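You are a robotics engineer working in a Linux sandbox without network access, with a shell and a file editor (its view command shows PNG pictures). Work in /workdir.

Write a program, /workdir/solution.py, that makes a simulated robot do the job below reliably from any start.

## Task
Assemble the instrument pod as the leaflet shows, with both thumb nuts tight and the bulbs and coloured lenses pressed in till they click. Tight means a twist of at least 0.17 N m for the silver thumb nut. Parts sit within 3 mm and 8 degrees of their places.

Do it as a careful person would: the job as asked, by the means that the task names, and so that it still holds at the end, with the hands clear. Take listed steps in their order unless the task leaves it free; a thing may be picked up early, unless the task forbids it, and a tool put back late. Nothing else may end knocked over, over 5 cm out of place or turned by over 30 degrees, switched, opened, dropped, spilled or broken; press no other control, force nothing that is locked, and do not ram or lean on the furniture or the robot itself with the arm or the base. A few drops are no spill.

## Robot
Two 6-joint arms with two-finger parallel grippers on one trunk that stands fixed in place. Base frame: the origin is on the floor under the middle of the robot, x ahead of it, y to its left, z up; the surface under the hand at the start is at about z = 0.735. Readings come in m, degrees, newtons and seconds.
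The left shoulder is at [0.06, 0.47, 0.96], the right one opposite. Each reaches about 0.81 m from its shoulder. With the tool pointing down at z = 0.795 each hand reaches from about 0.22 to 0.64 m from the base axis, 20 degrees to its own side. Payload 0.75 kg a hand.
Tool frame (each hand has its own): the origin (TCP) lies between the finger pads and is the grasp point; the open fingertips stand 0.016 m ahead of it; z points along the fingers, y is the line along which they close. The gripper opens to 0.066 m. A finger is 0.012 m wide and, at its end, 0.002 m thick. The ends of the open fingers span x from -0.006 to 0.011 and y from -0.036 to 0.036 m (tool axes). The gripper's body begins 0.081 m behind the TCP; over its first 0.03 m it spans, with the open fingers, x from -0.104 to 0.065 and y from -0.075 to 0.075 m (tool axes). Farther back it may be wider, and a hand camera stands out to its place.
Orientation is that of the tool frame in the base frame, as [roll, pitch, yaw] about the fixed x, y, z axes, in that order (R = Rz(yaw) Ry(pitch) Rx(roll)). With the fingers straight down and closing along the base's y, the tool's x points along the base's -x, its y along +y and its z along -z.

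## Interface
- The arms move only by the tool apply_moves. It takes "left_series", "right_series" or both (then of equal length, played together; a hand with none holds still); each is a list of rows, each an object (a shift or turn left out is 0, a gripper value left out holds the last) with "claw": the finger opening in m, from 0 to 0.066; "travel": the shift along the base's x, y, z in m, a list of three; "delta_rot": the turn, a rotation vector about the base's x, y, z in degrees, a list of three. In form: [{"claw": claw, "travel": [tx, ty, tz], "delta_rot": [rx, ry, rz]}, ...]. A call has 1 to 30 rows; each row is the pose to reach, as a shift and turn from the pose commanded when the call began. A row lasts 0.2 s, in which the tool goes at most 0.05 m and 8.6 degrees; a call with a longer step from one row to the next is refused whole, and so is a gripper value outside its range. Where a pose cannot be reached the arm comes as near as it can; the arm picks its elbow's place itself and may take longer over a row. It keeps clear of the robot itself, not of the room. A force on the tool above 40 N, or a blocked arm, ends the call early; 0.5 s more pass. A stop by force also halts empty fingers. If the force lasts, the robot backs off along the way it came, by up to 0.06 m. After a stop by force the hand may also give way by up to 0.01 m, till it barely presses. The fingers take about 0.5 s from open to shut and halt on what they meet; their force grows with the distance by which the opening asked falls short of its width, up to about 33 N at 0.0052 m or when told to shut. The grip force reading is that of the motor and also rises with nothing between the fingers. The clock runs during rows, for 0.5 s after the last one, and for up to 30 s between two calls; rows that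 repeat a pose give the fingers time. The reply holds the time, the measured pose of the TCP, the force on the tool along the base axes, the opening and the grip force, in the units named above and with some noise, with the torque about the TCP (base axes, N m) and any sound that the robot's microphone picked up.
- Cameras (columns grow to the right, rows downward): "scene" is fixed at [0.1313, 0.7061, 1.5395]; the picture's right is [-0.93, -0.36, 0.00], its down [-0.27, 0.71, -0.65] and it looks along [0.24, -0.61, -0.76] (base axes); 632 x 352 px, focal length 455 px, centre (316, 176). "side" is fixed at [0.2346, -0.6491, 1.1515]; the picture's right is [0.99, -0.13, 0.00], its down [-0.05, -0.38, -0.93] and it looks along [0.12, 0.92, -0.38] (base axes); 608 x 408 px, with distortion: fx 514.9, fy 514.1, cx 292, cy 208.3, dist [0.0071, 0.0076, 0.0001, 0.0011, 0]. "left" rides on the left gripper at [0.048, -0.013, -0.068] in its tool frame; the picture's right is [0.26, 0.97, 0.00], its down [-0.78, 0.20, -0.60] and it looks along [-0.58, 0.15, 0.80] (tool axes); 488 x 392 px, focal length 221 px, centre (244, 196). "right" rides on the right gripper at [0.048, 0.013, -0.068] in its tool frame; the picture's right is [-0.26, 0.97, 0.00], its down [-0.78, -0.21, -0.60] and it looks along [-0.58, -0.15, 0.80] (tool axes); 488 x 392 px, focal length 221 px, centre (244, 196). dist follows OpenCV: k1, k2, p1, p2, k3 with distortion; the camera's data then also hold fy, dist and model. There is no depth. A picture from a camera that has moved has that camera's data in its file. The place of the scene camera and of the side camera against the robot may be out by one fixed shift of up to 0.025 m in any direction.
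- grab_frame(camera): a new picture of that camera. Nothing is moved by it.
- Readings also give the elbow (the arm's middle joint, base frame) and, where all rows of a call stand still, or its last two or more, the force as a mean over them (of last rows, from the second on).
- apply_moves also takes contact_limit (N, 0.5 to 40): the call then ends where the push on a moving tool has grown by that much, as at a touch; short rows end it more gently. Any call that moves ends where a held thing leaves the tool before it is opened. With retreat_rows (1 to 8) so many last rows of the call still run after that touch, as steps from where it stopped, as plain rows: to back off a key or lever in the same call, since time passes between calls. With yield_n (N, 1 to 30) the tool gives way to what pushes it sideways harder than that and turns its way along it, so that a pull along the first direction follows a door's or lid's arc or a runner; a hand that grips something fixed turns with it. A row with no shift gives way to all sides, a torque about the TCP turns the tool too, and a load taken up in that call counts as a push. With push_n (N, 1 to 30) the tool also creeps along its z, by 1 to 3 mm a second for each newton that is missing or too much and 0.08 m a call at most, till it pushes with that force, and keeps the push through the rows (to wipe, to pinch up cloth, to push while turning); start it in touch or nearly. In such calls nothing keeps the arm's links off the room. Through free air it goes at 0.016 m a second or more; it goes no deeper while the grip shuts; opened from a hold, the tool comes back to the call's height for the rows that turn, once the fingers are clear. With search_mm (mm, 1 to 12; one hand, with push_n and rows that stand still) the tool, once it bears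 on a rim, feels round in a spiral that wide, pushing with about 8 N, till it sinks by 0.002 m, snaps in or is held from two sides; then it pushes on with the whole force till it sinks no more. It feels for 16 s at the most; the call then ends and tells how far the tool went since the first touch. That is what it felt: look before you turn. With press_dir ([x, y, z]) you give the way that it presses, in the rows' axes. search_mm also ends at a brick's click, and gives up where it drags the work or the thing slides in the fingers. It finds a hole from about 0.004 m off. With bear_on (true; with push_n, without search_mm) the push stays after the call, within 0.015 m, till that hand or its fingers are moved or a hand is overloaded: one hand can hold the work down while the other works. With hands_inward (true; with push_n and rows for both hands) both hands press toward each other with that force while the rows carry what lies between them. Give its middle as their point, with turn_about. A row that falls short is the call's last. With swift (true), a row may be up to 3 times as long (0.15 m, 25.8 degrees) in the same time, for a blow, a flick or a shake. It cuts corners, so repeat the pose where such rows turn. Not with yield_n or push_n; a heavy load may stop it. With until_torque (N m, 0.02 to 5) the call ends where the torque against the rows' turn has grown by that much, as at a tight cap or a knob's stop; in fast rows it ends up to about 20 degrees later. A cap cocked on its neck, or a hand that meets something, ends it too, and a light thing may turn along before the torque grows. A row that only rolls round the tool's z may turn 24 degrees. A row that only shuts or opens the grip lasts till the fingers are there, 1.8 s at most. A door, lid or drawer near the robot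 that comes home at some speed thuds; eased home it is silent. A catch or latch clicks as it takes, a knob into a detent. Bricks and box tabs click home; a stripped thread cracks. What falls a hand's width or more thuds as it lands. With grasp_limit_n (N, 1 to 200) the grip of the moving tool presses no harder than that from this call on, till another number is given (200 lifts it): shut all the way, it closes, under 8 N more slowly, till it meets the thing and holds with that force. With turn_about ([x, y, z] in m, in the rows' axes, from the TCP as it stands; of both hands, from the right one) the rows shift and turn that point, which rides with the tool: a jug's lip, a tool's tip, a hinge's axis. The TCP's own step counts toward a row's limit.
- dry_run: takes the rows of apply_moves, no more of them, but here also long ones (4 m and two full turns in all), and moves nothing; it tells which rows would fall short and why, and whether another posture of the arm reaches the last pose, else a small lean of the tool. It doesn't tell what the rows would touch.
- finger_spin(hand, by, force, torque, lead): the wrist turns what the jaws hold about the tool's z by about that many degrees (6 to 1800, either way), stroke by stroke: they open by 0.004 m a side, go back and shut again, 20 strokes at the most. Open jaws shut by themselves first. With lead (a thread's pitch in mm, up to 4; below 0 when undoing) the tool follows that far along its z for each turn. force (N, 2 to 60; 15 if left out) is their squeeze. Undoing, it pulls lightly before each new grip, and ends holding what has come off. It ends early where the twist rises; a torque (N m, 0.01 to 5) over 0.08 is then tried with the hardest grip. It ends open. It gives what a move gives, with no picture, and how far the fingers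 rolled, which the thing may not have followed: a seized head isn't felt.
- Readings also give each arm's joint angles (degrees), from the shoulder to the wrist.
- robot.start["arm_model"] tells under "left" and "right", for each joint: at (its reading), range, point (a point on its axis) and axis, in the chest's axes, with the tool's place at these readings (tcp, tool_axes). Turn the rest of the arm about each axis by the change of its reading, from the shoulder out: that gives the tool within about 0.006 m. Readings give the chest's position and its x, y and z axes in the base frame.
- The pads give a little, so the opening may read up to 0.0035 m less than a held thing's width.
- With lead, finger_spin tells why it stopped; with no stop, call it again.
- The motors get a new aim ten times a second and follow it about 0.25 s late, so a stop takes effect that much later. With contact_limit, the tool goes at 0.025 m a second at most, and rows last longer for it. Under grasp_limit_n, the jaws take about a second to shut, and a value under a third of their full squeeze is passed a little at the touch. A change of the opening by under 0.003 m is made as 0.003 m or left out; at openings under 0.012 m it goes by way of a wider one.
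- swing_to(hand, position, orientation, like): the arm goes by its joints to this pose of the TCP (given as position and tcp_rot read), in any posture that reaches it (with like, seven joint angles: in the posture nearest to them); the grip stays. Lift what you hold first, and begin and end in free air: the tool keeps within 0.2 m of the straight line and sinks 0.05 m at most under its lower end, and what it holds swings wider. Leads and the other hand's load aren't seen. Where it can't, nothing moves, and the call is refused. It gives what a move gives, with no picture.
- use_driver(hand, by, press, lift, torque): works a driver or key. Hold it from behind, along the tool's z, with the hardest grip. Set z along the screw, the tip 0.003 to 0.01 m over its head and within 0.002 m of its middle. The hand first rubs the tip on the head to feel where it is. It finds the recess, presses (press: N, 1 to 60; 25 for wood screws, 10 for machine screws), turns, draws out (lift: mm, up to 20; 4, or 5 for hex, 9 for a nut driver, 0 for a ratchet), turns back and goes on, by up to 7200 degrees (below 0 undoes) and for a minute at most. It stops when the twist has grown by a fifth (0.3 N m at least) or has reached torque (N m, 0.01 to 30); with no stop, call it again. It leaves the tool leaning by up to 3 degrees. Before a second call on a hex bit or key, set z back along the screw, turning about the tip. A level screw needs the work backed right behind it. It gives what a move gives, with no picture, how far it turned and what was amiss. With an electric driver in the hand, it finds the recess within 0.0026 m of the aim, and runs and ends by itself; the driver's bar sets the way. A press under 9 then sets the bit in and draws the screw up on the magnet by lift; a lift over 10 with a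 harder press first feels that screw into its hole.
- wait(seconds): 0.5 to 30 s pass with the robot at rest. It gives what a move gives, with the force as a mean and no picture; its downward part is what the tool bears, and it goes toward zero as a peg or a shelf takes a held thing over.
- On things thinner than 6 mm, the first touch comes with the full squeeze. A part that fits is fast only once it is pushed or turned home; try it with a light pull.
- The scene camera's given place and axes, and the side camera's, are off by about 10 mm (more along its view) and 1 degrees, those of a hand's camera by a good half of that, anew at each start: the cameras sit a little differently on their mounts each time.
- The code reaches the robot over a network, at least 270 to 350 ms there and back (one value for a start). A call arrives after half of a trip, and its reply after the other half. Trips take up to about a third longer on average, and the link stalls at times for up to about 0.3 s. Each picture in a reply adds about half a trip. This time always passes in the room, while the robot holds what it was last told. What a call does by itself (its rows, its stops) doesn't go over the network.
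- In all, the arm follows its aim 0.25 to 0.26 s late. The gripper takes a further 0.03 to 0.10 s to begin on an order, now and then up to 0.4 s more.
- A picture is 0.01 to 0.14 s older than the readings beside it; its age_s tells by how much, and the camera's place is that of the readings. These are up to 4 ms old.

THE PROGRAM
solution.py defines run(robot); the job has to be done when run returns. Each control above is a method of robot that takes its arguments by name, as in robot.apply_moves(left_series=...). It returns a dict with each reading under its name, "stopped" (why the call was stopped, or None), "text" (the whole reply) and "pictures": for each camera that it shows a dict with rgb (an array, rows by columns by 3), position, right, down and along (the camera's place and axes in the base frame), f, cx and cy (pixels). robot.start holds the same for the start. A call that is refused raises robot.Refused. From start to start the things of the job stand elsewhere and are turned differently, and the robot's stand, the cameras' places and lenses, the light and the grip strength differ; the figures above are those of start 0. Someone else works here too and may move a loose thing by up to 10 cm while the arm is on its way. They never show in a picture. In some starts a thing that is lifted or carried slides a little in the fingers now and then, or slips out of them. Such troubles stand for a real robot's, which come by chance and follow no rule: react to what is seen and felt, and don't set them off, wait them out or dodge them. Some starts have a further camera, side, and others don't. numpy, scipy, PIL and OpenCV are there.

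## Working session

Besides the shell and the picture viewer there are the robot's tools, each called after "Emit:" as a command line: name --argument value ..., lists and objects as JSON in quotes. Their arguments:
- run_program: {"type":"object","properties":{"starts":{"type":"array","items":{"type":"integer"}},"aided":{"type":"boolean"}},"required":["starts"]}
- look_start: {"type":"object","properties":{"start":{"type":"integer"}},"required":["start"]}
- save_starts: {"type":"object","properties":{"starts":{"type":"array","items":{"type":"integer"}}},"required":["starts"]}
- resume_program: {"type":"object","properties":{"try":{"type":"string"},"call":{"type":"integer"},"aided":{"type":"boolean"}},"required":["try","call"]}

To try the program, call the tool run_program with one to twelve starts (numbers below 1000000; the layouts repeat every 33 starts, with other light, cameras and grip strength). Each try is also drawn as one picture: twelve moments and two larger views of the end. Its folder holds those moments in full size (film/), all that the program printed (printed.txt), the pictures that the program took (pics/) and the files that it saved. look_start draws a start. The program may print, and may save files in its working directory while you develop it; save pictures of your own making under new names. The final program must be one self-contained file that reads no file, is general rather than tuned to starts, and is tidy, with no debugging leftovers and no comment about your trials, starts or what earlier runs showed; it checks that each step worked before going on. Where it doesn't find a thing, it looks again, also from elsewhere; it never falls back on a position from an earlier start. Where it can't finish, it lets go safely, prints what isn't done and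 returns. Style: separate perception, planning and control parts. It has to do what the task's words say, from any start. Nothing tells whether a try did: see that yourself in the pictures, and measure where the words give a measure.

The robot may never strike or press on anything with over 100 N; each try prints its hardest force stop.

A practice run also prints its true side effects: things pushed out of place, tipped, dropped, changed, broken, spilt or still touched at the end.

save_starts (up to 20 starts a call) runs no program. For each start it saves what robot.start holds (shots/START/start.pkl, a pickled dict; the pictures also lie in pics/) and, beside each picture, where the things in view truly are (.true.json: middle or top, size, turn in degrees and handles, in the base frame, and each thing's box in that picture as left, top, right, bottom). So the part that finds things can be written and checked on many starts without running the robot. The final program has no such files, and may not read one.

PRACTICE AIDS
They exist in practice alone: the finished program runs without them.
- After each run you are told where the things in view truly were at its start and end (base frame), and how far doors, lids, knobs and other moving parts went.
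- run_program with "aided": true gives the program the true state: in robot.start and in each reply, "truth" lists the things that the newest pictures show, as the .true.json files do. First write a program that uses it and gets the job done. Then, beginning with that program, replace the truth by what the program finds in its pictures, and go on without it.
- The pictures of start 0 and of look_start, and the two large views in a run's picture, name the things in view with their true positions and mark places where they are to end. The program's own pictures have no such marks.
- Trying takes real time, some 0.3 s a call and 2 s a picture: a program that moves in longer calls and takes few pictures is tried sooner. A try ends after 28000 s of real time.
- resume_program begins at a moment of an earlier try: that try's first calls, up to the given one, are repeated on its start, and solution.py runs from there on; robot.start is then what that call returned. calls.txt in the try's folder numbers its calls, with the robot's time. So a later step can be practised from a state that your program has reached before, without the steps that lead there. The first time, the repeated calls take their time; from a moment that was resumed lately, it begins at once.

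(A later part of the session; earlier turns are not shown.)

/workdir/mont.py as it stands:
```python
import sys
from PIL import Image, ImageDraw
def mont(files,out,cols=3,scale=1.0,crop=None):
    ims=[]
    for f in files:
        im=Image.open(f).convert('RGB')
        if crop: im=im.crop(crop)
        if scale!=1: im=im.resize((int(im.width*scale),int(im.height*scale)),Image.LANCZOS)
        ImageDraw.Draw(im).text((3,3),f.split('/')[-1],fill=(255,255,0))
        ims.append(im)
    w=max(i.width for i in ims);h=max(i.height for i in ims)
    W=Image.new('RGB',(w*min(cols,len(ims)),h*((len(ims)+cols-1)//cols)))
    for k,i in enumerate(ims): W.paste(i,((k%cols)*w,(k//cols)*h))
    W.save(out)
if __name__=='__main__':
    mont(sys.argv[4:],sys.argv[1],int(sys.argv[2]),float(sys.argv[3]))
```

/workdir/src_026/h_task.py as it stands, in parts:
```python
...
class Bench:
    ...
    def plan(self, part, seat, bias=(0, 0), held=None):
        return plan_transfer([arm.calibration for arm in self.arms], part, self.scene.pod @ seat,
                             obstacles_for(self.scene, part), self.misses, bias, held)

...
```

Emit:
run_program --starts '[132,133,134,137,139,143,148,149,157,162,163,164]'

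```text
start 132: the program ran to its end; ended at 1980 s after 1052 calls; force stops 0; side effects: none; picture: runs/026_start132/film.png
truly, at the start (base frame, m): black pod back middle [0.393, 0.125, 0.77], turned -91.0 degrees; speedometer middle [0.461, 0.448, 0.757], turned -1.0 degrees; fuel gauge middle [0.459, 0.367, 0.762], turned 37.0 degrees; teal pod fascia middle [0.51, 0.122, 0.759], turned -91.0 degrees; small panel bulb middle [0.281, 0.174, 0.751], turned -34.0 degrees; small panel bulb middle [0.306, 0.325, 0.751], turned -104.0 degrees; small panel bulb middle [0.29, 0.072, 0.751], turned -144.0 degrees; silver thumb nut middle [0.505, -0.04, 0.751], turned 147.0 degrees; silver thumb nut middle [0.525, -0.14, 0.751], turned 96.0 degrees; green warning lens middle [0.287, -0.117, 0.751], turned 159.0 degrees; blue warning lens middle [0.427, -0.079, 0.751], turned 65.0 degrees; red warning lens middle [0.567, -0.011, 0.741], turned -28.0 degrees; pod parts board middle [0.413, 0.124, 0.745], turned -91.0 degrees
truly, at the end (base frame, m): black pod back middle [0.392, 0.127, 0.77], turned -101.0 degrees; speedometer middle [0.402, 0.171, 0.766], turned -101.0 degrees; fuel gauge middle [0.383, 0.075, 0.766], turned -100.0 degrees; teal pod fascia middle [0.392, 0.127, 0.778], turned -101.0 degrees; small panel bulb middle [0.39, 0.119, 0.763], turned 155.0 degrees; small panel bulb middle [0.365, 0.124, 0.763], turned 64.0 degrees; small panel bulb middle [0.415, 0.115, 0.763], turned -175.0 degrees; silver thumb nut middle [0.409, 0.22, 0.789], turned -27.0 degrees; silver thumb nut middle [0.374, 0.034, 0.789], turned 83.0 degrees; green warning lens middle [0.415, 0.115, 0.794], turned -146.0 degrees; blue warning lens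 middle [0.39, 0.119, 0.794], turned -146.0 degrees; red warning lens middle [0.366, 0.124, 0.794], turned -130.0 degrees; red patch lead middle [0.564, -0.495, 0.737]; yellow patch lead middle [0.564, -0.365, 0.737]
Trying again: the speedometer has moved
Trying again: the speedometer was not where it had been
Trying again: the left arm fell short: stopped in row 5 (left hand): the held thing left the tool; the commanded pose is now the measured one
A thumb nut is tight, with a twist of 0.34 N m read.
A thumb nut is tight, with a twist of 0.27 N m read.
The instrument pod is assembled.

start 133: the program ran to its end; ended at 1804 s after 1001 calls; force stops 0; side effects: none; picture: runs/026_start133/film.png
truly, at the start (base frame, m): black pod back middle [0.365, -0.03, 0.77], turned -90.0 degrees; speedometer middle [0.31, 0.314, 0.752], turned 131.0 degrees; fuel gauge middle [0.498, 0.202, 0.762], turned 6.0 degrees; teal pod fascia middle [0.482, -0.03, 0.759], turned -90.0 degrees; small panel bulb middle [0.224, 0.059, 0.741], turned -92.0 degrees; small panel bulb middle [0.209, 0.168, 0.741], turned -2.0 degrees; small panel bulb middle [0.292, 0.049, 0.751], turned -21.0 degrees; silver thumb nut middle [0.544, -0.199, 0.741], turned -9.0 degrees; silver thumb nut middle [0.523, -0.27, 0.751], turned -78.0 degrees; green warning lens middle [0.277, -0.183, 0.751], turned -171.0 degrees; blue warning lens middle [0.357, -0.341, 0.741], turned 102.0 degrees; red warning lens middle [0.481, -0.215, 0.751], turned 66.0 degrees; pod parts board middle [0.385, -0.03, 0.745], turned -90.0 degrees
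truly, at the end (base frame, m): black pod back middle [0.354, -0.026, 0.77], turned -100.0 degrees; speedometer middle [0.364, 0.018, 0.766], turned -102.0 degrees; fuel gauge middle [0.347, -0.079, 0.766], turned -100.0 degrees; teal pod fascia middle [0.354, -0.026, 0.778], turned -100.0 degrees; small panel bulb middle [0.353, -0.034, 0.763], turned -41.0 degrees; small panel bulb middle [0.328, -0.03, 0.763], turned 79.0 degrees; small panel bulb middle [0.378, -0.039, 0.763], turned 155.0 degrees; silver thumb nut middle [0.371, 0.067, 0.789], turned 4.0 degrees; silver thumb nut middle [0.338, -0.12, 0.789], turned -105.0 degrees; green warning lens middle [0.378, -0.038, 0.794], turned -70.0 degrees; blue warning lens middle [0.353, -0.034, 0.794], turned -100.0 degrees; red warning lens middle [0.328, -0.03, 0.794], turned -25.0 degrees; yellow patch lead middle [0.514, -0.515, 0.737]; orange work shirt middle [0.589, 0.495, 0.781], its own corners (two of the hem, then the upper outer ends) [[0.549, 0.535, 0.737], [0.483, 0.461, 0.737], [0.605, 0.435, 0.736], [0.513, 0.602, 0.736]], the middle of its top edge [0.59, 0.497, 0.737], 12% lying open; red patch lead middle [0.514, -0.645, 0.737]; yellow plug middle [0.609, -0.479, 0.741], turned -90.0 degrees
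A thumb nut is tight, with a twist of 0.30 N m read.
A thumb nut is tight, with a twist of 0.28 N m read.
The instrument pod is assembled.

start 134: the program ran to its end; ended at 2113 s after 1143 calls; force stops 0; side effects: none; picture: runs/026_start134/film.png
truly, at the start (base frame, m): black pod back middle [0.465, -0.03, 0.77], turned -90.0 degrees; speedometer middle [0.609, 0.159, 0.762], turned 66.0 degrees; fuel gauge middle [0.51, 0.263, 0.762], turned 115.0 degrees; teal pod fascia middle [0.582, -0.03, 0.759], turned -90.0 degrees; small panel bulb middle [0.359, 0.04, 0.751], turned 146.0 degrees; small panel bulb middle [0.348, 0.184, 0.751], turned 27.0 degrees; small panel bulb middle [0.398, -0.072, 0.751], turned 83.0 degrees; silver thumb nut middle [0.6, -0.208, 0.751], turned -113.0 degrees; silver thumb nut middle [0.55, -0.297, 0.751], turned -54.0 degrees; green warning lens middle [0.39, -0.227, 0.751], turned -167.0 degrees; blue warning lens middle [0.354, -0.159, 0.751], turned -91.0 degrees; red warning lens middle [0.642, -0.219, 0.741], turned -104.0 degrees; pod parts board middle [0.485, -0.03, 0.745], turned -90.0 degrees; yellow patch lead middle [0.614, -0.515, 0.737]; yellow plug middle [0.709, -0.479, 0.741], turned -90.0 degrees
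truly, at the end (base frame, m): black pod back middle [0.453, -0.034, 0.77], turned -94.0 degrees; speedometer middle [0.457, 0.011, 0.766], turned -95.0 degrees; fuel gauge middle [0.452, -0.087, 0.766], turned -91.0 degrees; teal pod fascia middle [0.453, -0.034, 0.778], turned -93.0 degrees; small panel bulb middle [0.453, -0.042, 0.763], turned 165.0 degrees; small panel bulb middle [0.428, -0.04, 0.763], turned 162.0 degrees; small panel bulb middle [0.478, -0.043, 0.763], turned 177.0 degrees; silver thumb nut middle [0.459, 0.061, 0.789], turned -169.0 degrees; silver thumb nut middle [0.447, -0.129, 0.789], turned 143.0 degrees; green warning lens middle [0.478, -0.043, 0.794], turned -93.0 degrees; blue warning lens middle [0.453, -0.042, 0.794], turned 177.0 degrees; red warning lens middle [0.428, -0.04, 0.794], turned -156.0 degrees; yellow patch lead middle [0.614, -0.515, 0.737]
A thumb nut is tight, with a twist of 0.25 N m read.
Trying again: the thumb nut was not where it had been
A thumb nut is tight, with a twist of 0.26 N m read.
The instrument pod is assembled.

start 137: the program ran to its end; ended at 2168 s after 1239 calls; force stops 0; side effects: none; picture: runs/026_start137/film.png
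truly, at the start (base frame, m): black pod back middle [0.475, 0.182, 0.77], turned -88.0 degrees; speedometer middle [0.478, 0.418, 0.762], turned 173.0 degrees; fuel gauge middle [0.586, 0.348, 0.762], turned 16.0 degrees; teal pod fascia middle [0.592, 0.186, 0.759], turned -88.0 degrees; small panel bulb middle [0.36, 0.272, 0.751], turned -98.0 degrees; small panel bulb middle [0.357, 0.394, 0.751], turned 164.0 degrees; small panel bulb middle [0.373, 0.095, 0.751], turned 129.0 degrees; silver thumb nut middle [0.543, 0.04, 0.751], turned 146.0 degrees; silver thumb nut middle [0.59, -0.102, 0.751], turned -164.0 degrees; green warning lens middle [0.394, 0.032, 0.751], turned 98.0 degrees; blue warning lens middle [0.319, 0.004, 0.741], turned 178.0 degrees; red warning lens middle [0.503, -0.008, 0.751], turned -142.0 degrees; pod parts board middle [0.495, 0.182, 0.745], turned -88.0 degrees
truly, at the end (base frame, m): black pod back middle [0.465, 0.187, 0.77], turned -92.0 degrees; speedometer middle [0.468, 0.232, 0.766], turned -91.0 degrees; fuel gauge middle [0.465, 0.135, 0.766], turned -96.0 degrees; teal pod fascia middle [0.465, 0.188, 0.778], turned -92.0 degrees; small panel bulb middle [0.464, 0.18, 0.763], turned -167.0 degrees; small panel bulb middle [0.439, 0.181, 0.763], turned 178.0 degrees; small panel bulb middle [0.489, 0.178, 0.763], turned -167.0 degrees; silver thumb nut middle [0.469, 0.282, 0.789], turned -32.0 degrees; silver thumb nut middle [0.461, 0.093, 0.789], turned 101.0 degrees; green warning lens middle [0.49, 0.179, 0.794], turned 179.0 degrees; blue warning lens middle [0.465, 0.18, 0.794], turned 43.0 degrees; red warning lens middle [0.44, 0.181, 0.794], turned -77.0 degrees; red patch lead middle [0.614, -0.445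, 0.737]; pod parts board middle [0.495, 0.183, 0.745], turned -88.0 degrees
A thumb nut is tight, with a twist of 0.28 N m read.
A thumb nut is tight, with a twist of 0.26 N m read.
Trying again: the green lens would not go into its place
Trying again: the red lens was not where it had been
The instrument pod is assembled.

start 139: the program ran to its end; ended at 1885 s after 1024 calls; force stops 0; side effects: none; picture: runs/026_start139/film.png
truly, at the start (base frame, m): black pod back middle [0.368, 0.108, 0.77], turned -89.0 degrees; speedometer middle [0.413, 0.36, 0.762], turned -113.0 degrees; fuel gauge middle [0.429, 0.432, 0.752], turned 85.0 degrees; teal pod fascia middle [0.485, 0.109, 0.759], turned -89.0 degrees; small panel bulb middle [0.258, 0.395, 0.751], turned -162.0 degrees; small panel bulb middle [0.299, 0.156, 0.751], turned -141.0 degrees; small panel bulb middle [0.258, 0.073, 0.751], turned -105.0 degrees; silver thumb nut middle [0.422, -0.042, 0.751], turned -135.0 degrees; silver thumb nut middle [0.548, -0.086, 0.748], turned 87.0 degrees; green warning lens middle [0.395, -0.143, 0.751], turned -89.0 degrees; blue warning lens middle [0.323, -0.203, 0.741], turned 6.0 degrees; red warning lens middle [0.563, 0.08, 0.741], turned -14.0 degrees; pod parts board middle [0.388, 0.108, 0.745], turned -89.0 degrees; pod leaflet middle [0.718, 0.156, 0.868], turned -84.0 degrees; yellow patch lead middle [0.514, -0.365, 0.737]; yellow plug middle [0.609, -0.329, 0.741], turned -90.0 degrees
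truly, at the end (base frame, m): black pod back middle [0.365, 0.111, 0.77], turned -97.0 degrees; speedometer middle [0.372, 0.156, 0.766], turned -98.0 degrees; fuel gauge middle [0.361, 0.058, 0.766], turned -95.0 degrees; teal pod fascia middle [0.365, 0.111, 0.778], turned -96.0 degrees; small panel bulb middle [0.34, 0.106, 0.763], turned 68.0 degrees; small panel bulb middle [0.389, 0.1, 0.763], turned -156.0 degrees; small panel bulb middle [0.364, 0.103, 0.763], turned 84.0 degrees; silver thumb nut middle [0.376, 0.205, 0.789], turned 43.0 degrees; silver thumb nut middle [0.355, 0.017, 0.789], turned 91.0 degrees; green warning lens middle [0.389, 0.1, 0.794], turned 54.0 degrees; blue warning lens middle [0.364, 0.103, 0.794], turned -66.0 degrees; red warning lens middle [0.339, 0.106, 0.794], turned 99.0 degrees; red patch lead middle [0.514, -0.495, 0.737]; yellow patch lead middle [0.514, -0.365, 0.737]; red plug middle [0.609, -0.459, 0.741], turned -90.0 degrees; yellow plug middle [0.609, -0.401, 0.741], turned -90.0 degrees
A thumb nut is tight, with a twist of 0.27 N m read.
A thumb nut is tight, with a twist of 0.27 N m read.
The instrument pod is assembled.

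start 143: the program ran to its end; ended at 717 s after 428 calls; force stops 0; side effects: none; picture: runs/026_start143/film.png
truly, at the start (base frame, m): black pod back middle [0.413, 0.145, 0.77], turned -91.0 degrees; speedometer middle [0.434, 0.457, 0.759], turned -176.0 degrees; fuel gauge middle [0.401, 0.36, 0.762], turned -103.0 degrees; teal pod fascia middle [0.53, 0.142, 0.759], turned -91.0 degrees; small panel bulb middle [0.355, 0.457, 0.741], turned 146.0 degrees; small panel bulb middle [0.281, 0.334, 0.741], turned -177.0 degrees; small panel bulb middle [0.332, 0.22, 0.751], turned -112.0 degrees; silver thumb nut middle [0.437, -0.02, 0.751], turned 114.0 degrees; silver thumb nut middle [0.567, -0.106, 0.751], turned -124.0 degrees; green warning lens middle [0.322, -0.007, 0.751], turned 133.0 degrees; blue warning lens middle [0.412, -0.089, 0.751], turned -124.0 degrees; red warning lens middle [0.372, -0.011, 0.751], turned -180.0 degrees; pod parts board middle [0.433, 0.144, 0.745], turned -91.0 degrees; yellow patch lead middle [0.564, -0.315, 0.737]
truly, at the end (base frame, m): black pod back middle [0.552, 0.329, 0.781], turned -122.0 degrees; speedometer middle [0.434, 0.457, 0.759], turned -176.0 degrees; fuel gauge middle [0.401, 0.36, 0.762], turned -103.0 degrees; teal pod fascia middle [0.531, 0.14, 0.759], turned -92.0 degrees; small panel bulb middle [0.355, 0.457, 0.741], turned 146.0 degrees; small panel bulb middle [0.559, 0.405, 0.758], turned 151.0 degrees; small panel bulb middle [0.439, 0.418, 0.751], turned -35.0 degrees; silver thumb nut middle [0.437, -0.02, 0.751], turned 114.0 degrees; silver thumb nut middle [0.567, -0.106, 0.751], turned -124.0 degrees; green warning lens middle [0.322, -0.007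, 0.752], turned 84.0 degrees; blue warning lens middle [0.412, -0.089, 0.752], turned -47.0 degrees; red warning lens middle [0.372, -0.011, 0.752], turned -115.0 degrees; red patch lead middle [0.564, -0.445, 0.737]; yellow patch lead middle [0.564, -0.315, 0.737]; pod parts board middle [0.433, 0.144, 0.745], turned -91.0 degrees
Trying again: the right camera's picture did not match the board
Trying again: the bulb has moved
Trying again: the bulb was not where it had been
Trying again: the bulb is no longer held
Trying again: the bulb was not where it had been
Trying again: the bulb was not where it had been
Trying again: the bulb was not where it had been
Stopped because the bulb was not where it had been. Not done: bulb, bulb, bulb, speedometer, fuel gauge, fascia, thumb nut, thumb nut, green lens, blue lens, red lens.

start 148: the program ran to its end; ended at 1845 s after 1007 calls; force stops 0; side effects: none; picture: runs/026_start148/film.png
truly, at the start (base frame, m): black pod back middle [0.42, 0.015, 0.77], turned -92.0 degrees; speedometer middle [0.46, 0.296, 0.762], turned -9.0 degrees; fuel gauge middle [0.574, 0.235, 0.762], turned -128.0 degrees; teal pod fascia middle [0.537, 0.012, 0.759], turned -92.0 degrees; small panel bulb middle [0.336, 0.367, 0.741], turned 100.0 degrees; small panel bulb middle [0.31, 0.295, 0.751], turned 53.0 degrees; small panel bulb middle [0.309, 0.192, 0.751], turned 81.0 degrees; silver thumb nut middle [0.377, -0.132, 0.751], turned -138.0 degrees; silver thumb nut middle [0.567, -0.232, 0.751], turned -31.0 degrees; green warning lens middle [0.462, -0.297, 0.741], turned -122.0 degrees; blue warning lens middle [0.384, -0.282, 0.751], turned -93.0 degrees; red warning lens middle [0.44, -0.153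, 0.751], turned 70.0 degrees; pod parts board middle [0.44, 0.014, 0.745], turned -92.0 degrees
truly, at the end (base frame, m): black pod back middle [0.421, 0.014, 0.77], turned -97.0 degrees; speedometer middle [0.428, 0.059, 0.766], turned -99.0 degrees; fuel gauge middle [0.416, -0.038, 0.766], turned -100.0 degrees; teal pod fascia middle [0.421, 0.014, 0.778], turned -97.0 degrees; small panel bulb middle [0.395, 0.01, 0.763], turned 98.0 degrees; small panel bulb middle [0.42, 0.006, 0.763], turned 158.0 degrees; small panel bulb middle [0.444, 0.003, 0.763], turned 173.0 degrees; silver thumb nut middle [0.433, 0.109, 0.789], turned 65.0 degrees; silver thumb nut middle [0.408, -0.08, 0.789], turned -148.0 degrees; green warning lens middle [0.445, 0.003, 0.794], turned -173.0 degrees; blue warning lens middle [0.42, 0.006, 0.794], turned -172.0 degrees; red warning lens middle [0.395, 0.01, 0.794], turned -157.0 degrees; yellow patch lead middle [0.564, -0.465, 0.737]; red patch lead middle [0.564, -0.595, 0.737]; orange work shirt middle [0.639, 0.545, 0.781], its own corners (two of the hem, then the upper outer ends) [[0.599, 0.585, 0.737], [0.533, 0.511, 0.737], [0.655, 0.485, 0.736], [0.563, 0.652, 0.736]], the middle of its top edge [0.64, 0.547, 0.737], 12% lying open
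Trying again: the thumb nut has moved
Trying again: the thumb nut was not where it had been
A thumb nut is tight, with a twist of 0.28 N m read.
A thumb nut is tight, with a twist of 0.30 N m read.
The instrument pod is assembled.

start 149: the program ran to its end; ended at 1903 s after 1048 calls; force stops 0; side effects: none; picture: runs/026_start149/film.png
truly, at the start (base frame, m): black pod back middle [0.414, 0.128, 0.77], turned -91.0 degrees; speedometer middle [0.455, 0.444, 0.758], turned 172.0 degrees; fuel gauge middle [0.553, 0.338, 0.762], turned -125.0 degrees; teal pod fascia middle [0.563, 0.06, 0.759], turned 92.0 degrees; small panel bulb middle [0.319, 0.274, 0.751], turned -89.0 degrees; small panel bulb middle [0.319, 0.417, 0.751], turned -104.0 degrees; small panel bulb middle [0.331, 0.03, 0.751], turned -116.0 degrees; silver thumb nut middle [0.462, -0.049, 0.751], turned 11.0 degrees; silver thumb nut middle [0.5, -0.187, 0.747], turned -178.0 degrees; green warning lens middle [0.349, -0.157, 0.751], turned 106.0 degrees; blue warning lens middle [0.331, 0.089, 0.751], turned 68.0 degrees; red warning lens middle [0.481, -0.012, 0.751], turned 134.0 degrees; pod parts board middle [0.434, 0.127, 0.745], turned -91.0 degrees
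truly, at the end (base frame, m): black pod back middle [0.408, 0.129, 0.77], turned -99.0 degrees; speedometer middle [0.417, 0.173, 0.766], turned -98.0 degrees; fuel gauge middle [0.401, 0.076, 0.766], turned -96.0 degrees; teal pod fascia middle [0.408, 0.129, 0.778], turned -100.0 degrees; small panel bulb middle [0.407, 0.121, 0.763], turned 155.0 degrees; small panel bulb middle [0.382, 0.125, 0.763], turned 65.0 degrees; small panel bulb middle [0.431, 0.117, 0.763], turned -174.0 degrees; silver thumb nut middle [0.423, 0.223, 0.789], turned 128.0 degrees; silver thumb nut middle [0.393, 0.035, 0.789], turned -134.0 degrees; green warning lens middle [0.431, 0.117, 0.794], turned -144.0 degrees; blue warning lens middle [0.406, 0.121, 0.794], turned -39.0 degrees; red warning lens middle [0.382, 0.125, 0.794], turned -145.0 degrees; red patch lead middle [0.564, -0.495, 0.737]; yellow patch lead middle [0.564, -0.365, 0.737]
A thumb nut is tight, with a twist of 0.36 N m read.
A thumb nut is tight, with a twist of 0.32 N m read.
Trying again: the blue lens was not where it had been
The instrument pod is assembled.

start 157: the program ran to its end; ended at 2107 s after 1200 calls; force stops 0; side effects: none; picture: runs/026_start157/film.png
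truly, at the start (base frame, m): black pod back middle [0.372, 0.164, 0.77], turned -89.0 degrees; speedometer middle [0.331, 0.486, 0.757], turned -58.0 degrees; fuel gauge middle [0.431, 0.359, 0.762], turned 100.0 degrees; teal pod fascia middle [0.489, 0.166, 0.759], turned -89.0 degrees; small panel bulb middle [0.288, 0.284, 0.751], turned 160.0 degrees; small panel bulb middle [0.244, 0.375, 0.751], turned 137.0 degrees; small panel bulb middle [0.302, 0.224, 0.751], turned 100.0 degrees; silver thumb nut middle [0.479, 0.021, 0.751], turned -21.0 degrees; silver thumb nut middle [0.512, -0.145, 0.747], turned -179.0 degrees; green warning lens middle [0.218, 0.065, 0.741], turned -108.0 degrees; blue warning lens middle [0.297, -0.171, 0.741], turned -12.0 degrees; red warning lens middle [0.534, 0.003, 0.751], turned -44.0 degrees; pod parts board middle [0.392, 0.164, 0.745], turned -89.0 degrees; orange work shirt middle [0.589, 0.695, 0.781], its own corners (two of the hem, then the upper outer ends) [[0.549, 0.735, 0.737], [0.483, 0.66, 0.737], [0.605, 0.635, 0.736], [0.513, 0.801, 0.736]], the middle of its top edge [0.59, 0.697, 0.737], 12% lying open
truly, at the end (base frame, m): black pod back middle [0.369, 0.164, 0.77], turned -94.0 degrees; speedometer middle [0.374, 0.209, 0.766], turned -94.0 degrees; fuel gauge middle [0.367, 0.111, 0.766], turned -90.0 degrees; teal pod fascia middle [0.369, 0.164, 0.778], turned -94.0 degrees; small panel bulb middle [0.344, 0.158, 0.763], turned 70.0 degrees; small panel bulb middle [0.394, 0.154, 0.763], turned 176.0 degrees; small panel bulb middle [0.369, 0.156, 0.763], turned -138.0 degrees; silver thumb nut middle [0.376, 0.259, 0.789], turned 115.0 degrees; silver thumb nut middle [0.363, 0.069,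 0.789], turned -62.0 degrees; green warning lens middle [0.393, 0.154, 0.794], turned 115.0 degrees; blue warning lens middle [0.368, 0.156, 0.794], turned 10.0 degrees; red warning lens middle [0.343, 0.158, 0.794], turned -124.0 degrees; red patch lead middle [0.514, -0.445, 0.737]; yellow patch lead middle [0.514, -0.315, 0.737]; pod parts board middle [0.392, 0.165, 0.745], turned -89.0 degrees; red plug middle [0.609, -0.409, 0.741], turned -90.0 degrees
A thumb nut is tight, with a twist of 0.34 N m read.
A thumb nut is tight, with a twist of 0.23 N m read.
Trying again: the green lens has moved
Trying again: the green lens was not where it had been
Trying again: the green lens has moved
The instrument pod is assembled.

start 162: the program ran to its end; ended at 1999 s after 1042 calls; force stops 0; side effects: none; picture: runs/026_start162/film.png
truly, at the start (base frame, m): black pod back middle [0.418, 0.06, 0.77], turned -90.0 degrees; speedometer middle [0.367, 0.424, 0.752], turned 71.0 degrees; fuel gauge middle [0.518, 0.329, 0.762], turned -23.0 degrees; teal pod fascia middle [0.554, 0.109, 0.759], turned -90.0 degrees; small panel bulb middle [0.321, 0.179, 0.751], turned 170.0 degrees; small panel bulb middle [0.304, 0.149, 0.751], turned -169.0 degrees; small panel bulb middle [0.296, 0.355, 0.751], turned 166.0 degrees; silver thumb nut middle [0.42, -0.108, 0.751], turned 142.0 degrees; silver thumb nut middle [0.497, -0.217, 0.751], turned -27.0 degrees; green warning lens middle [0.313, -0.288, 0.741], turned 64.0 degrees; blue warning lens middle [0.27, 0.074, 0.744], turned 158.0 degrees; red warning lens middle [0.613, -0.039, 0.741], turned -120.0 degrees; pod parts board middle [0.438, 0.06, 0.745], turned -90.0 degrees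; pod leaflet middle [0.766, 0.118, 0.868], turned -89.0 degrees
truly, at the end (base frame, m): black pod back middle [0.41, 0.062, 0.77], turned -99.0 degrees; speedometer middle [0.419, 0.106, 0.766], turned -101.0 degrees; fuel gauge middle [0.403, 0.009, 0.766], turned -101.0 degrees; teal pod fascia middle [0.41, 0.062, 0.778], turned -99.0 degrees; small panel bulb middle [0.384, 0.058, 0.763], turned 172.0 degrees; small panel bulb middle [0.409, 0.054, 0.763], turned -173.0 degrees; small panel bulb middle [0.434, 0.05, 0.763], turned 172.0 degrees; silver thumb nut middle [0.425, 0.156, 0.789], turned 75.0 degrees; silver thumb nut middle [0.395, -0.032, 0.789], turned -108.0 degrees; green warning lens middle [0.434, 0.05, 0.794], turned 21.0 degrees; blue warning lens middle [0.409, 0.054, 0.794], turned 128.0 degrees; red warning lens middle [0.661, -0.042, 0.744], turned -123.0 degrees; yellow patch lead middle [0.564, -0.415, 0.737]; red patch lead middle [0.564, -0.545, 0.737]
A thumb nut is tight, with a twist of 0.33 N m read.
Trying again: the pod has moved
A thumb nut is tight, with a twist of 0.27 N m read.
Trying again: the fingers did not shut on the red lens as they should
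Trying again: the red lens was not where it had been
Trying again: no way was found to bring the red lens to its place
Trying again: no way was found to bring the red lens to its place
Trying again: no way was found to bring the red lens to its place
Trying again: no way was found to bring the red lens to its place
Stopped because no way was found to bring the red lens to its place. Not done: red lens.

start 163: the program ran to its end; ended at 2123 s after 1134 calls; force stops 0; side effects: none; picture: runs/026_start163/film.png
truly, at the start (base frame, m): black pod back middle [0.415, 0.02, 0.77], turned -90.0 degrees; speedometer middle [0.486, 0.279, 0.762], turned -91.0 degrees; fuel gauge middle [0.377, 0.339, 0.757], turned -55.0 degrees; teal pod fascia middle [0.54, -0.056, 0.759], turned 95.0 degrees; small panel bulb middle [0.335, 0.162, 0.751], turned 133.0 degrees; small panel bulb middle [0.286, 0.335, 0.741], turned 5.0 degrees; small panel bulb middle [0.292, 0.16, 0.751], turned -134.0 degrees; silver thumb nut middle [0.436, -0.118, 0.751], turned -179.0 degrees; silver thumb nut middle [0.524, -0.278, 0.751], turned -82.0 degrees; green warning lens middle [0.456, -0.289, 0.741], turned 25.0 degrees; blue warning lens middle [0.353, -0.096, 0.751], turned -178.0 degrees; red warning lens middle [0.494, 0.11, 0.751], turned -66.0 degrees; pod parts board middle [0.435, 0.02, 0.745], turned -90.0 degrees
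truly, at the end (base frame, m): black pod back middle [0.414, 0.026, 0.77], turned -98.0 degrees; speedometer middle [0.422, 0.071, 0.766], turned -98.0 degrees; fuel gauge middle [0.409, -0.027, 0.766], turned -97.0 degrees; teal pod fascia middle [0.414, 0.027, 0.778], turned -97.0 degrees; small panel bulb middle [0.413, 0.018, 0.763], turned 158.0 degrees; small panel bulb middle [0.388, 0.021, 0.763], turned 67.0 degrees; small panel bulb middle [0.438, 0.015, 0.763], turned 157.0 degrees; silver thumb nut middle [0.402, -0.068, 0.789], turned 28.0 degrees; silver thumb nut middle [0.427, 0.12, 0.789], turned 178.0 degrees; green warning lens middle [0.438, 0.016, 0.794], turned -174.0 degrees; blue warning lens middle [0.413, 0.019, 0.794], turned -172.0 degrees; red warning lens middle [0.388, 0.022, 0.794], turned 83.0 degrees; yellow patch lead middle [0.564, -0.465, 0.737]; red patch lead middle [0.564, -0.595, 0.737]; orange work shirt middle [0.639, 0.545, 0.781], its own corners (two of the hem, then the upper outer ends) [[0.599, 0.585, 0.737], [0.533, 0.51, 0.737], [0.655, 0.485, 0.736], [0.563, 0.651, 0.736]], the middle of its top edge [0.64, 0.547, 0.737], 12% lying open
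A thumb nut is tight, with a twist of 0.31 N m read.
Trying again: the thumb nut would not go into its place
A thumb nut is tight, with a twist of 0.32 N m read.
The instrument pod is assembled.

start 164: the program ran to its end; ended at 2192 s after 1238 calls; force stops 0; side effects: none; picture: runs/026_start164/film.png
truly, at the start (base frame, m): black pod back middle [0.415, 0.02, 0.77], turned -90.0 degrees; speedometer middle [0.485, 0.3, 0.762], turned -146.0 degrees; fuel gauge middle [0.594, 0.247, 0.758], turned 153.0 degrees; teal pod fascia middle [0.558, 0.009, 0.759], turned 104.0 degrees; small panel bulb middle [0.319, 0.342, 0.741], turned 142.0 degrees; small panel bulb middle [0.292, 0.284, 0.751], turned -19.0 degrees; small panel bulb middle [0.311, 0.197, 0.751], turned 177.0 degrees; silver thumb nut middle [0.477, -0.139, 0.751], turned 17.0 degrees; silver thumb nut middle [0.641, -0.235, 0.741], turned -6.0 degrees; green warning lens middle [0.334, -0.154, 0.751], turned 74.0 degrees; blue warning lens middle [0.298, -0.224, 0.751], turned -149.0 degrees; red warning lens middle [0.419, -0.136, 0.751], turned -146.0 degrees; pod parts board middle [0.435, 0.02, 0.745], turned -90.0 degrees; pod leaflet middle [0.783, 0.017, 0.868], turned -85.0 degrees
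truly, at the end (base frame, m): black pod back middle [0.401, 0.017, 0.77], turned -106.0 degrees; speedometer middle [0.415, 0.059, 0.766], turned -105.0 degrees; fuel gauge middle [0.388, -0.034, 0.766], turned -105.0 degrees; teal pod fascia middle [0.401, 0.017, 0.778], turned -106.0 degrees; small panel bulb middle [0.374, 0.016, 0.763], turned 59.0 degrees; small panel bulb middle [0.398, 0.009, 0.763], turned -43.0 degrees; small panel bulb middle [0.422, 0.003, 0.763], turned 164.0 degrees; silver thumb nut middle [0.427, 0.108, 0.789], turned -157.0 degrees; silver thumb nut middle [0.375, -0.074, 0.789], turned -125.0 degrees; green warning lens middle [0.422, 0.003, 0.794], turned -167.0 degrees; blue warning lens middle [0.398, 0.01, 0.794], turned -166.0 degrees; red warning lens middle [0.374, 0.016, 0.794], turned -17.0 degrees; yellow patch lead middle [0.564, -0.465, 0.737]; red patch lead middle [0.564, -0.595, 0.737]; orange work shirt middle [0.639, 0.545, 0.781], its own corners (two of the hem, then the upper outer ends) [[0.599, 0.585, 0.737], [0.533, 0.511, 0.737], [0.655, 0.485, 0.736], [0.563, 0.652, 0.736]], the middle of its top edge [0.64, 0.547, 0.737], 12% lying open
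Trying again: the bulb was not where it had been
Trying again: the bulb is not home in its place
A thumb nut is tight, with a twist of 0.38 N m read.
Trying again: the pod has moved
Trying again: the pod has moved
A thumb nut is tight, with a twist of 0.36 N m read.
Trying again: the fingers did not shut on the red lens as they should
Trying again: the red lens was not where it had been
The instrument pod is assembled.
```

```bash
cd /workdir
cat runs/026_start143/calls.txt | sed -n 66,260p | awk '{printf "%s %s %s; ", $1,$2,substr($4,1,5)}'; ls runs/026_start143/film; ls runs/026_start143/pics/*.png | xargs -n1 basename | tr '\n' ' '
```

```text
66 80.2 grab_; 67 80.7 grab_; 68 112.4 swing; 69 114.2 swing; 70 114.5 grab_; 71 116.8 swing; 72 117.1 grab_; 73 119.1 apply; 74 121.0 swing; 75 123.2 apply; 76 123.5 grab_; 77 125.9 apply; 78 131.7 swing; 79 133.6 swing; 80 135.5 swing; 81 136.7 swing; 82 136.9 grab_; 83 139.3 swing; 84 139.6 grab_; 85 142.3 swing; 86 142.6 grab_; 87 144.8 swing; 88 145.1 grab_; 89 147.3 swing; 90 149.3 swing; 91 149.6 grab_; 92 159.3 swing; 93 159.6 grab_; 94 161.9 swing; 95 162.2 grab_; 96 170.5 apply; 97 172.2 swing; 98 174.4 apply; 99 174.7 grab_; 100 177.5 apply; 101 183.3 apply; 102 185.9 apply; 103 186.2 grab_; 104 188.3 swing; 105 188.6 grab_; 106 191.2 apply; 107 193.7 apply; 108 195.7 apply; 109 198.1 apply; 110 200.1 swing; 111 200.4 grab_; 112 202.7 swing; 113 203.0 grab_; 114 205.6 swing; 115 207.7 swing; 116 208.0 grab_; 117 209.7 apply; 118 210.8 swing; 119 212.7 swing; 120 214.6 swing; 121 216.4 swing; 122 217.6 swing; 123 219.8 apply; 124 220.1 grab_; 125 222.9 apply; 126 224.8 apply; 127 226.6 apply; 128 232.4 apply; 129 235.0 apply; 130 235.3 grab_; 131 236.4 apply; 132 237.8 apply; 133 239.6 swing; 134 241.4 swing; 135 241.7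 grab_; 136 243.9 swing; 137 244.2 grab_; 138 246.3 swing; 139 248.2 swing; 140 248.5 grab_; 141 260.2 swing; 142 260.5 grab_; 143 262.8 swing; 144 263.1 grab_; 145 272.8 apply; 146 273.9 swing; 147 275.8 swing; 148 276.8 swing; 149 279.2 apply; 150 279.5 grab_; 151 282.4 apply; 152 284.0 apply; 153 286.8 apply; 154 287.1 grab_; 155 289.3 swing; 156 289.6 grab_; 157 292.2 apply; 158 294.9 apply; 159 297.0 apply; 160 299.4 apply; 161 300.9 swing; 162 301.2 grab_; 163 303.4 swing; 164 303.7 grab_; 165 306.4 swing; 166 308.4 swing; 167 308.7 grab_; 168 311.3 swing; 169 313.1 swing; 170 315.0 swing; 171 315.3 grab_; 172 317.6 swing; 173 319.6 swing; 174 321.7 swing; 175 322.0 grab_; 176 324.6 swing; 177 326.4 swing; 178 326.7 grab_; 179 328.9 swing; 180 329.1 grab_; 181 331.3 swing; 182 333.2 swing; 183 333.6 grab_; 184 340.0 swing; 185 340.3 grab_; 186 342.0 swing; 187 342.3 grab_; 188 343.9 swing; 189 344.2 grab_; 190 345.9 swing; 191 346.2 grab_; 192 348.2 swing; 193 348.5 grab_; 194 350.3 swing; 195 352.5 swing; 196 352.8 grab_; 197 354.3 swing; 198 354.6 grab_; 199 356.1 swing; 200 356.3 grab_; 201 358.1 swing; 202 358.4 grab_; 203 360.5 swing; 204 360.8 grab_; 205 367.4 swing; 206 369.7 swing; 207 370.1 grab_; 208 371.7 swing; 209 372.0 grab_; 210 373.7 swing; 211 374.0 grab_; 212 375.6 swing; 213 375.9 grab_; 214 378.0 swing; 215 378.3 grab_; 216 380.6 swing; 217 382.7 swing; 218 383.0 grab_; 219 384.7 swing; 220 385.0 grab_; 221 386.4 swing; 222 386.7 grab_; 223 388.7 swing; 224 389.0 grab_; 225 391.1 swing; 226 391.4 grab_; 227 402.4 swing; 228 404.2 swing; 229 404.5 grab_; 230 406.9 swing; 231 407.3 grab_; 232 410.2 swing; 233 412.3 swing; 234 412.6 grab_; 235 415.4 swing; 236 417.3 swing; 237 419.3 swing; 238 419.6 grab_; 239 421.9 swing; 240 424.1 swing; 241 426.2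 swing; 242 426.5 grab_; 243 429.3 swing; 244 431.2 swing; 245 431.5 grab_; 246 433.6 swing; 247 433.9 grab_; 248 436.2 swing; 249 438.1 swing; 250 438.5 grab_; 251 445.6 swing; 252 445.9 grab_; 253 447.5 swing; 254 447.8 grab_; 255 449.5 swing; 256 449.8 grab_; 257 451.4 swing; 258 451.7 grab_; 259 453.7 swing; 260 454.1 grab_; 00_0s.png
01_25s.png
02_48s.png
03_80s.png
04_134s.png
05_183s.png
06_232s.png
07_292s.png
08_360s.png
09_474s.png
10_596s.png
11_717s.png
000_left.png 000_right.png 000_scene.png 000_side.png 003_left.png 006_left.png 008_left.png 010_left.png 013_left.png 015_left.png 017_left.png 020_left.png 022_left.png 025_left.png 027_left.png 029_left.png 032_left.png 035_left.png 036_left.png 040_right.png 042_right.png 044_right.png 047_right.png 049_right.png 051_right.png 054_right.png 056_right.png 058_right.png 061_right.png 063_right.png 066_right.png 068_right.png 070_right.png 073_right.png 075_right.png 079_right.png 080_right.png 084_left.png 086_left.png 091_left.png 099_left.png 101_left.png 104_left.png 106_left.png 109_left.png 112_left.png 114_left.png 119_left.png 124_left.png 126_left.png 133_left.png 135_left.png 139_left.png 148_left.png 155_left.png 160_left.png 162_left.png 166_left.png 169_left.png 171_left.png 178_left.png 182_left.png 184_left.png 191_left.png 193_left.png 197_left.png 201_left.png 205_left.png 209_left.png 211_left.png 214_left.png 216_left.png 219_left.png 221_left.png 223_left.png 225_left.png 228_right.png 230_right.png 232_right.png 234_right.png 237_right.png 240_left.png 242_left.png 244_left.png 246_left.png 248_left.png 252_right.png 254_right.png 256_right.png 258_right.png 260_right.png 264_left.png 266_left.png 269_left.png 273_left.png 278_left.png 281_left.png 283_left.png 286_left.png 288_left.png 291_left.png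 293_left.png 295_left.png 297_left.png 300_right.png 302_right.png 304_right.png 306_right.png 308_right.png 312_left.png 314_left.png 316_left.png 318_left.png 320_left.png 323_right.png 325_right.png 327_right.png 329_right.png 331_right.png 335_left.png 337_left.png 340_left.png 344_left.png 348_left.png 352_left.png 354_left.png 357_left.png 359_left.png 361_left.png 363_left.png 365_left.png 367_left.png 371_right.png 373_right.png 375_right.png 377_right.png 379_right.png 382_left.png 384_left.png 386_left.png 388_left.png 390_left.png 394_right.png 396_right.png 398_right.png 400_right.png 402_right.png 405_left.png 407_left.png 410_left.png 415_left.png 419_left.png 422_left.png 424_left.png 427_left.png 429_left.png 431_left.png 434_left.png 436_left.png 438_left.png 441_right.png 443_right.png 445_right.png 447_right.png 449_right.png 452_left.png 454_left.png 456_left.png 458_left.png 460_left.png 464_right.png 466_right.png 468_right.png 470_right.png 472_right.png 
```

View /workdir/runs/026_start143/film.png

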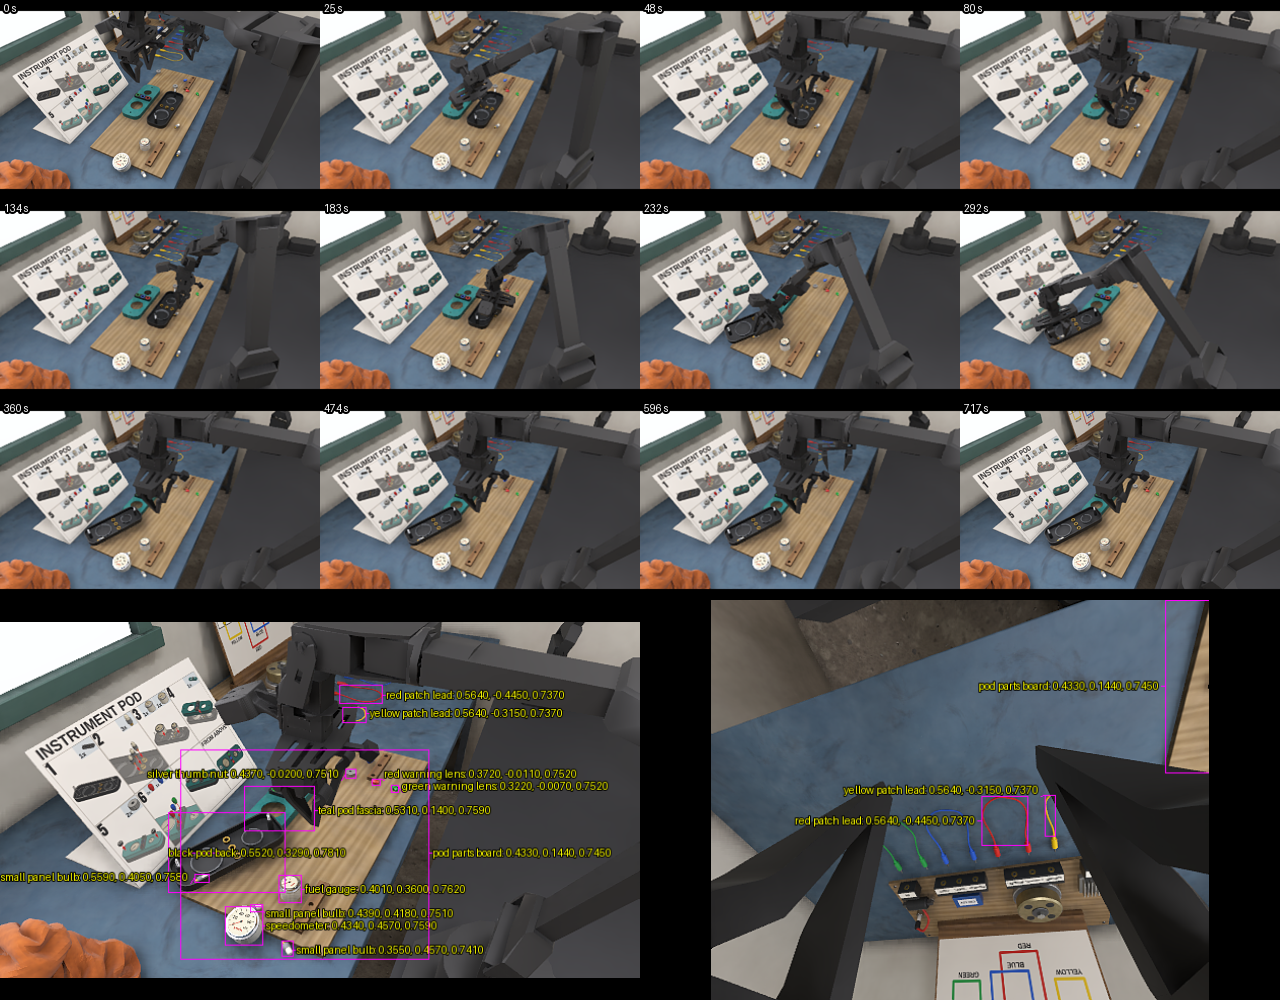

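```bash
cd /workdir && P=runs/026_start143/pics; python3 mont.py v/f143.png 4 0.7 $P/084_left.png $P/086_left.png $P/091_left.png $P/099_left.png $P/101_left.png $P/104_left.png $P/106_left.png $P/109_left.png $P/112_left.png $P/114_left.png $P/119_left.png $P/124_left.png $P/126_left.png $P/133_left.png $P/135_left.png $P/139_left.png
```

```text
(no output)
```

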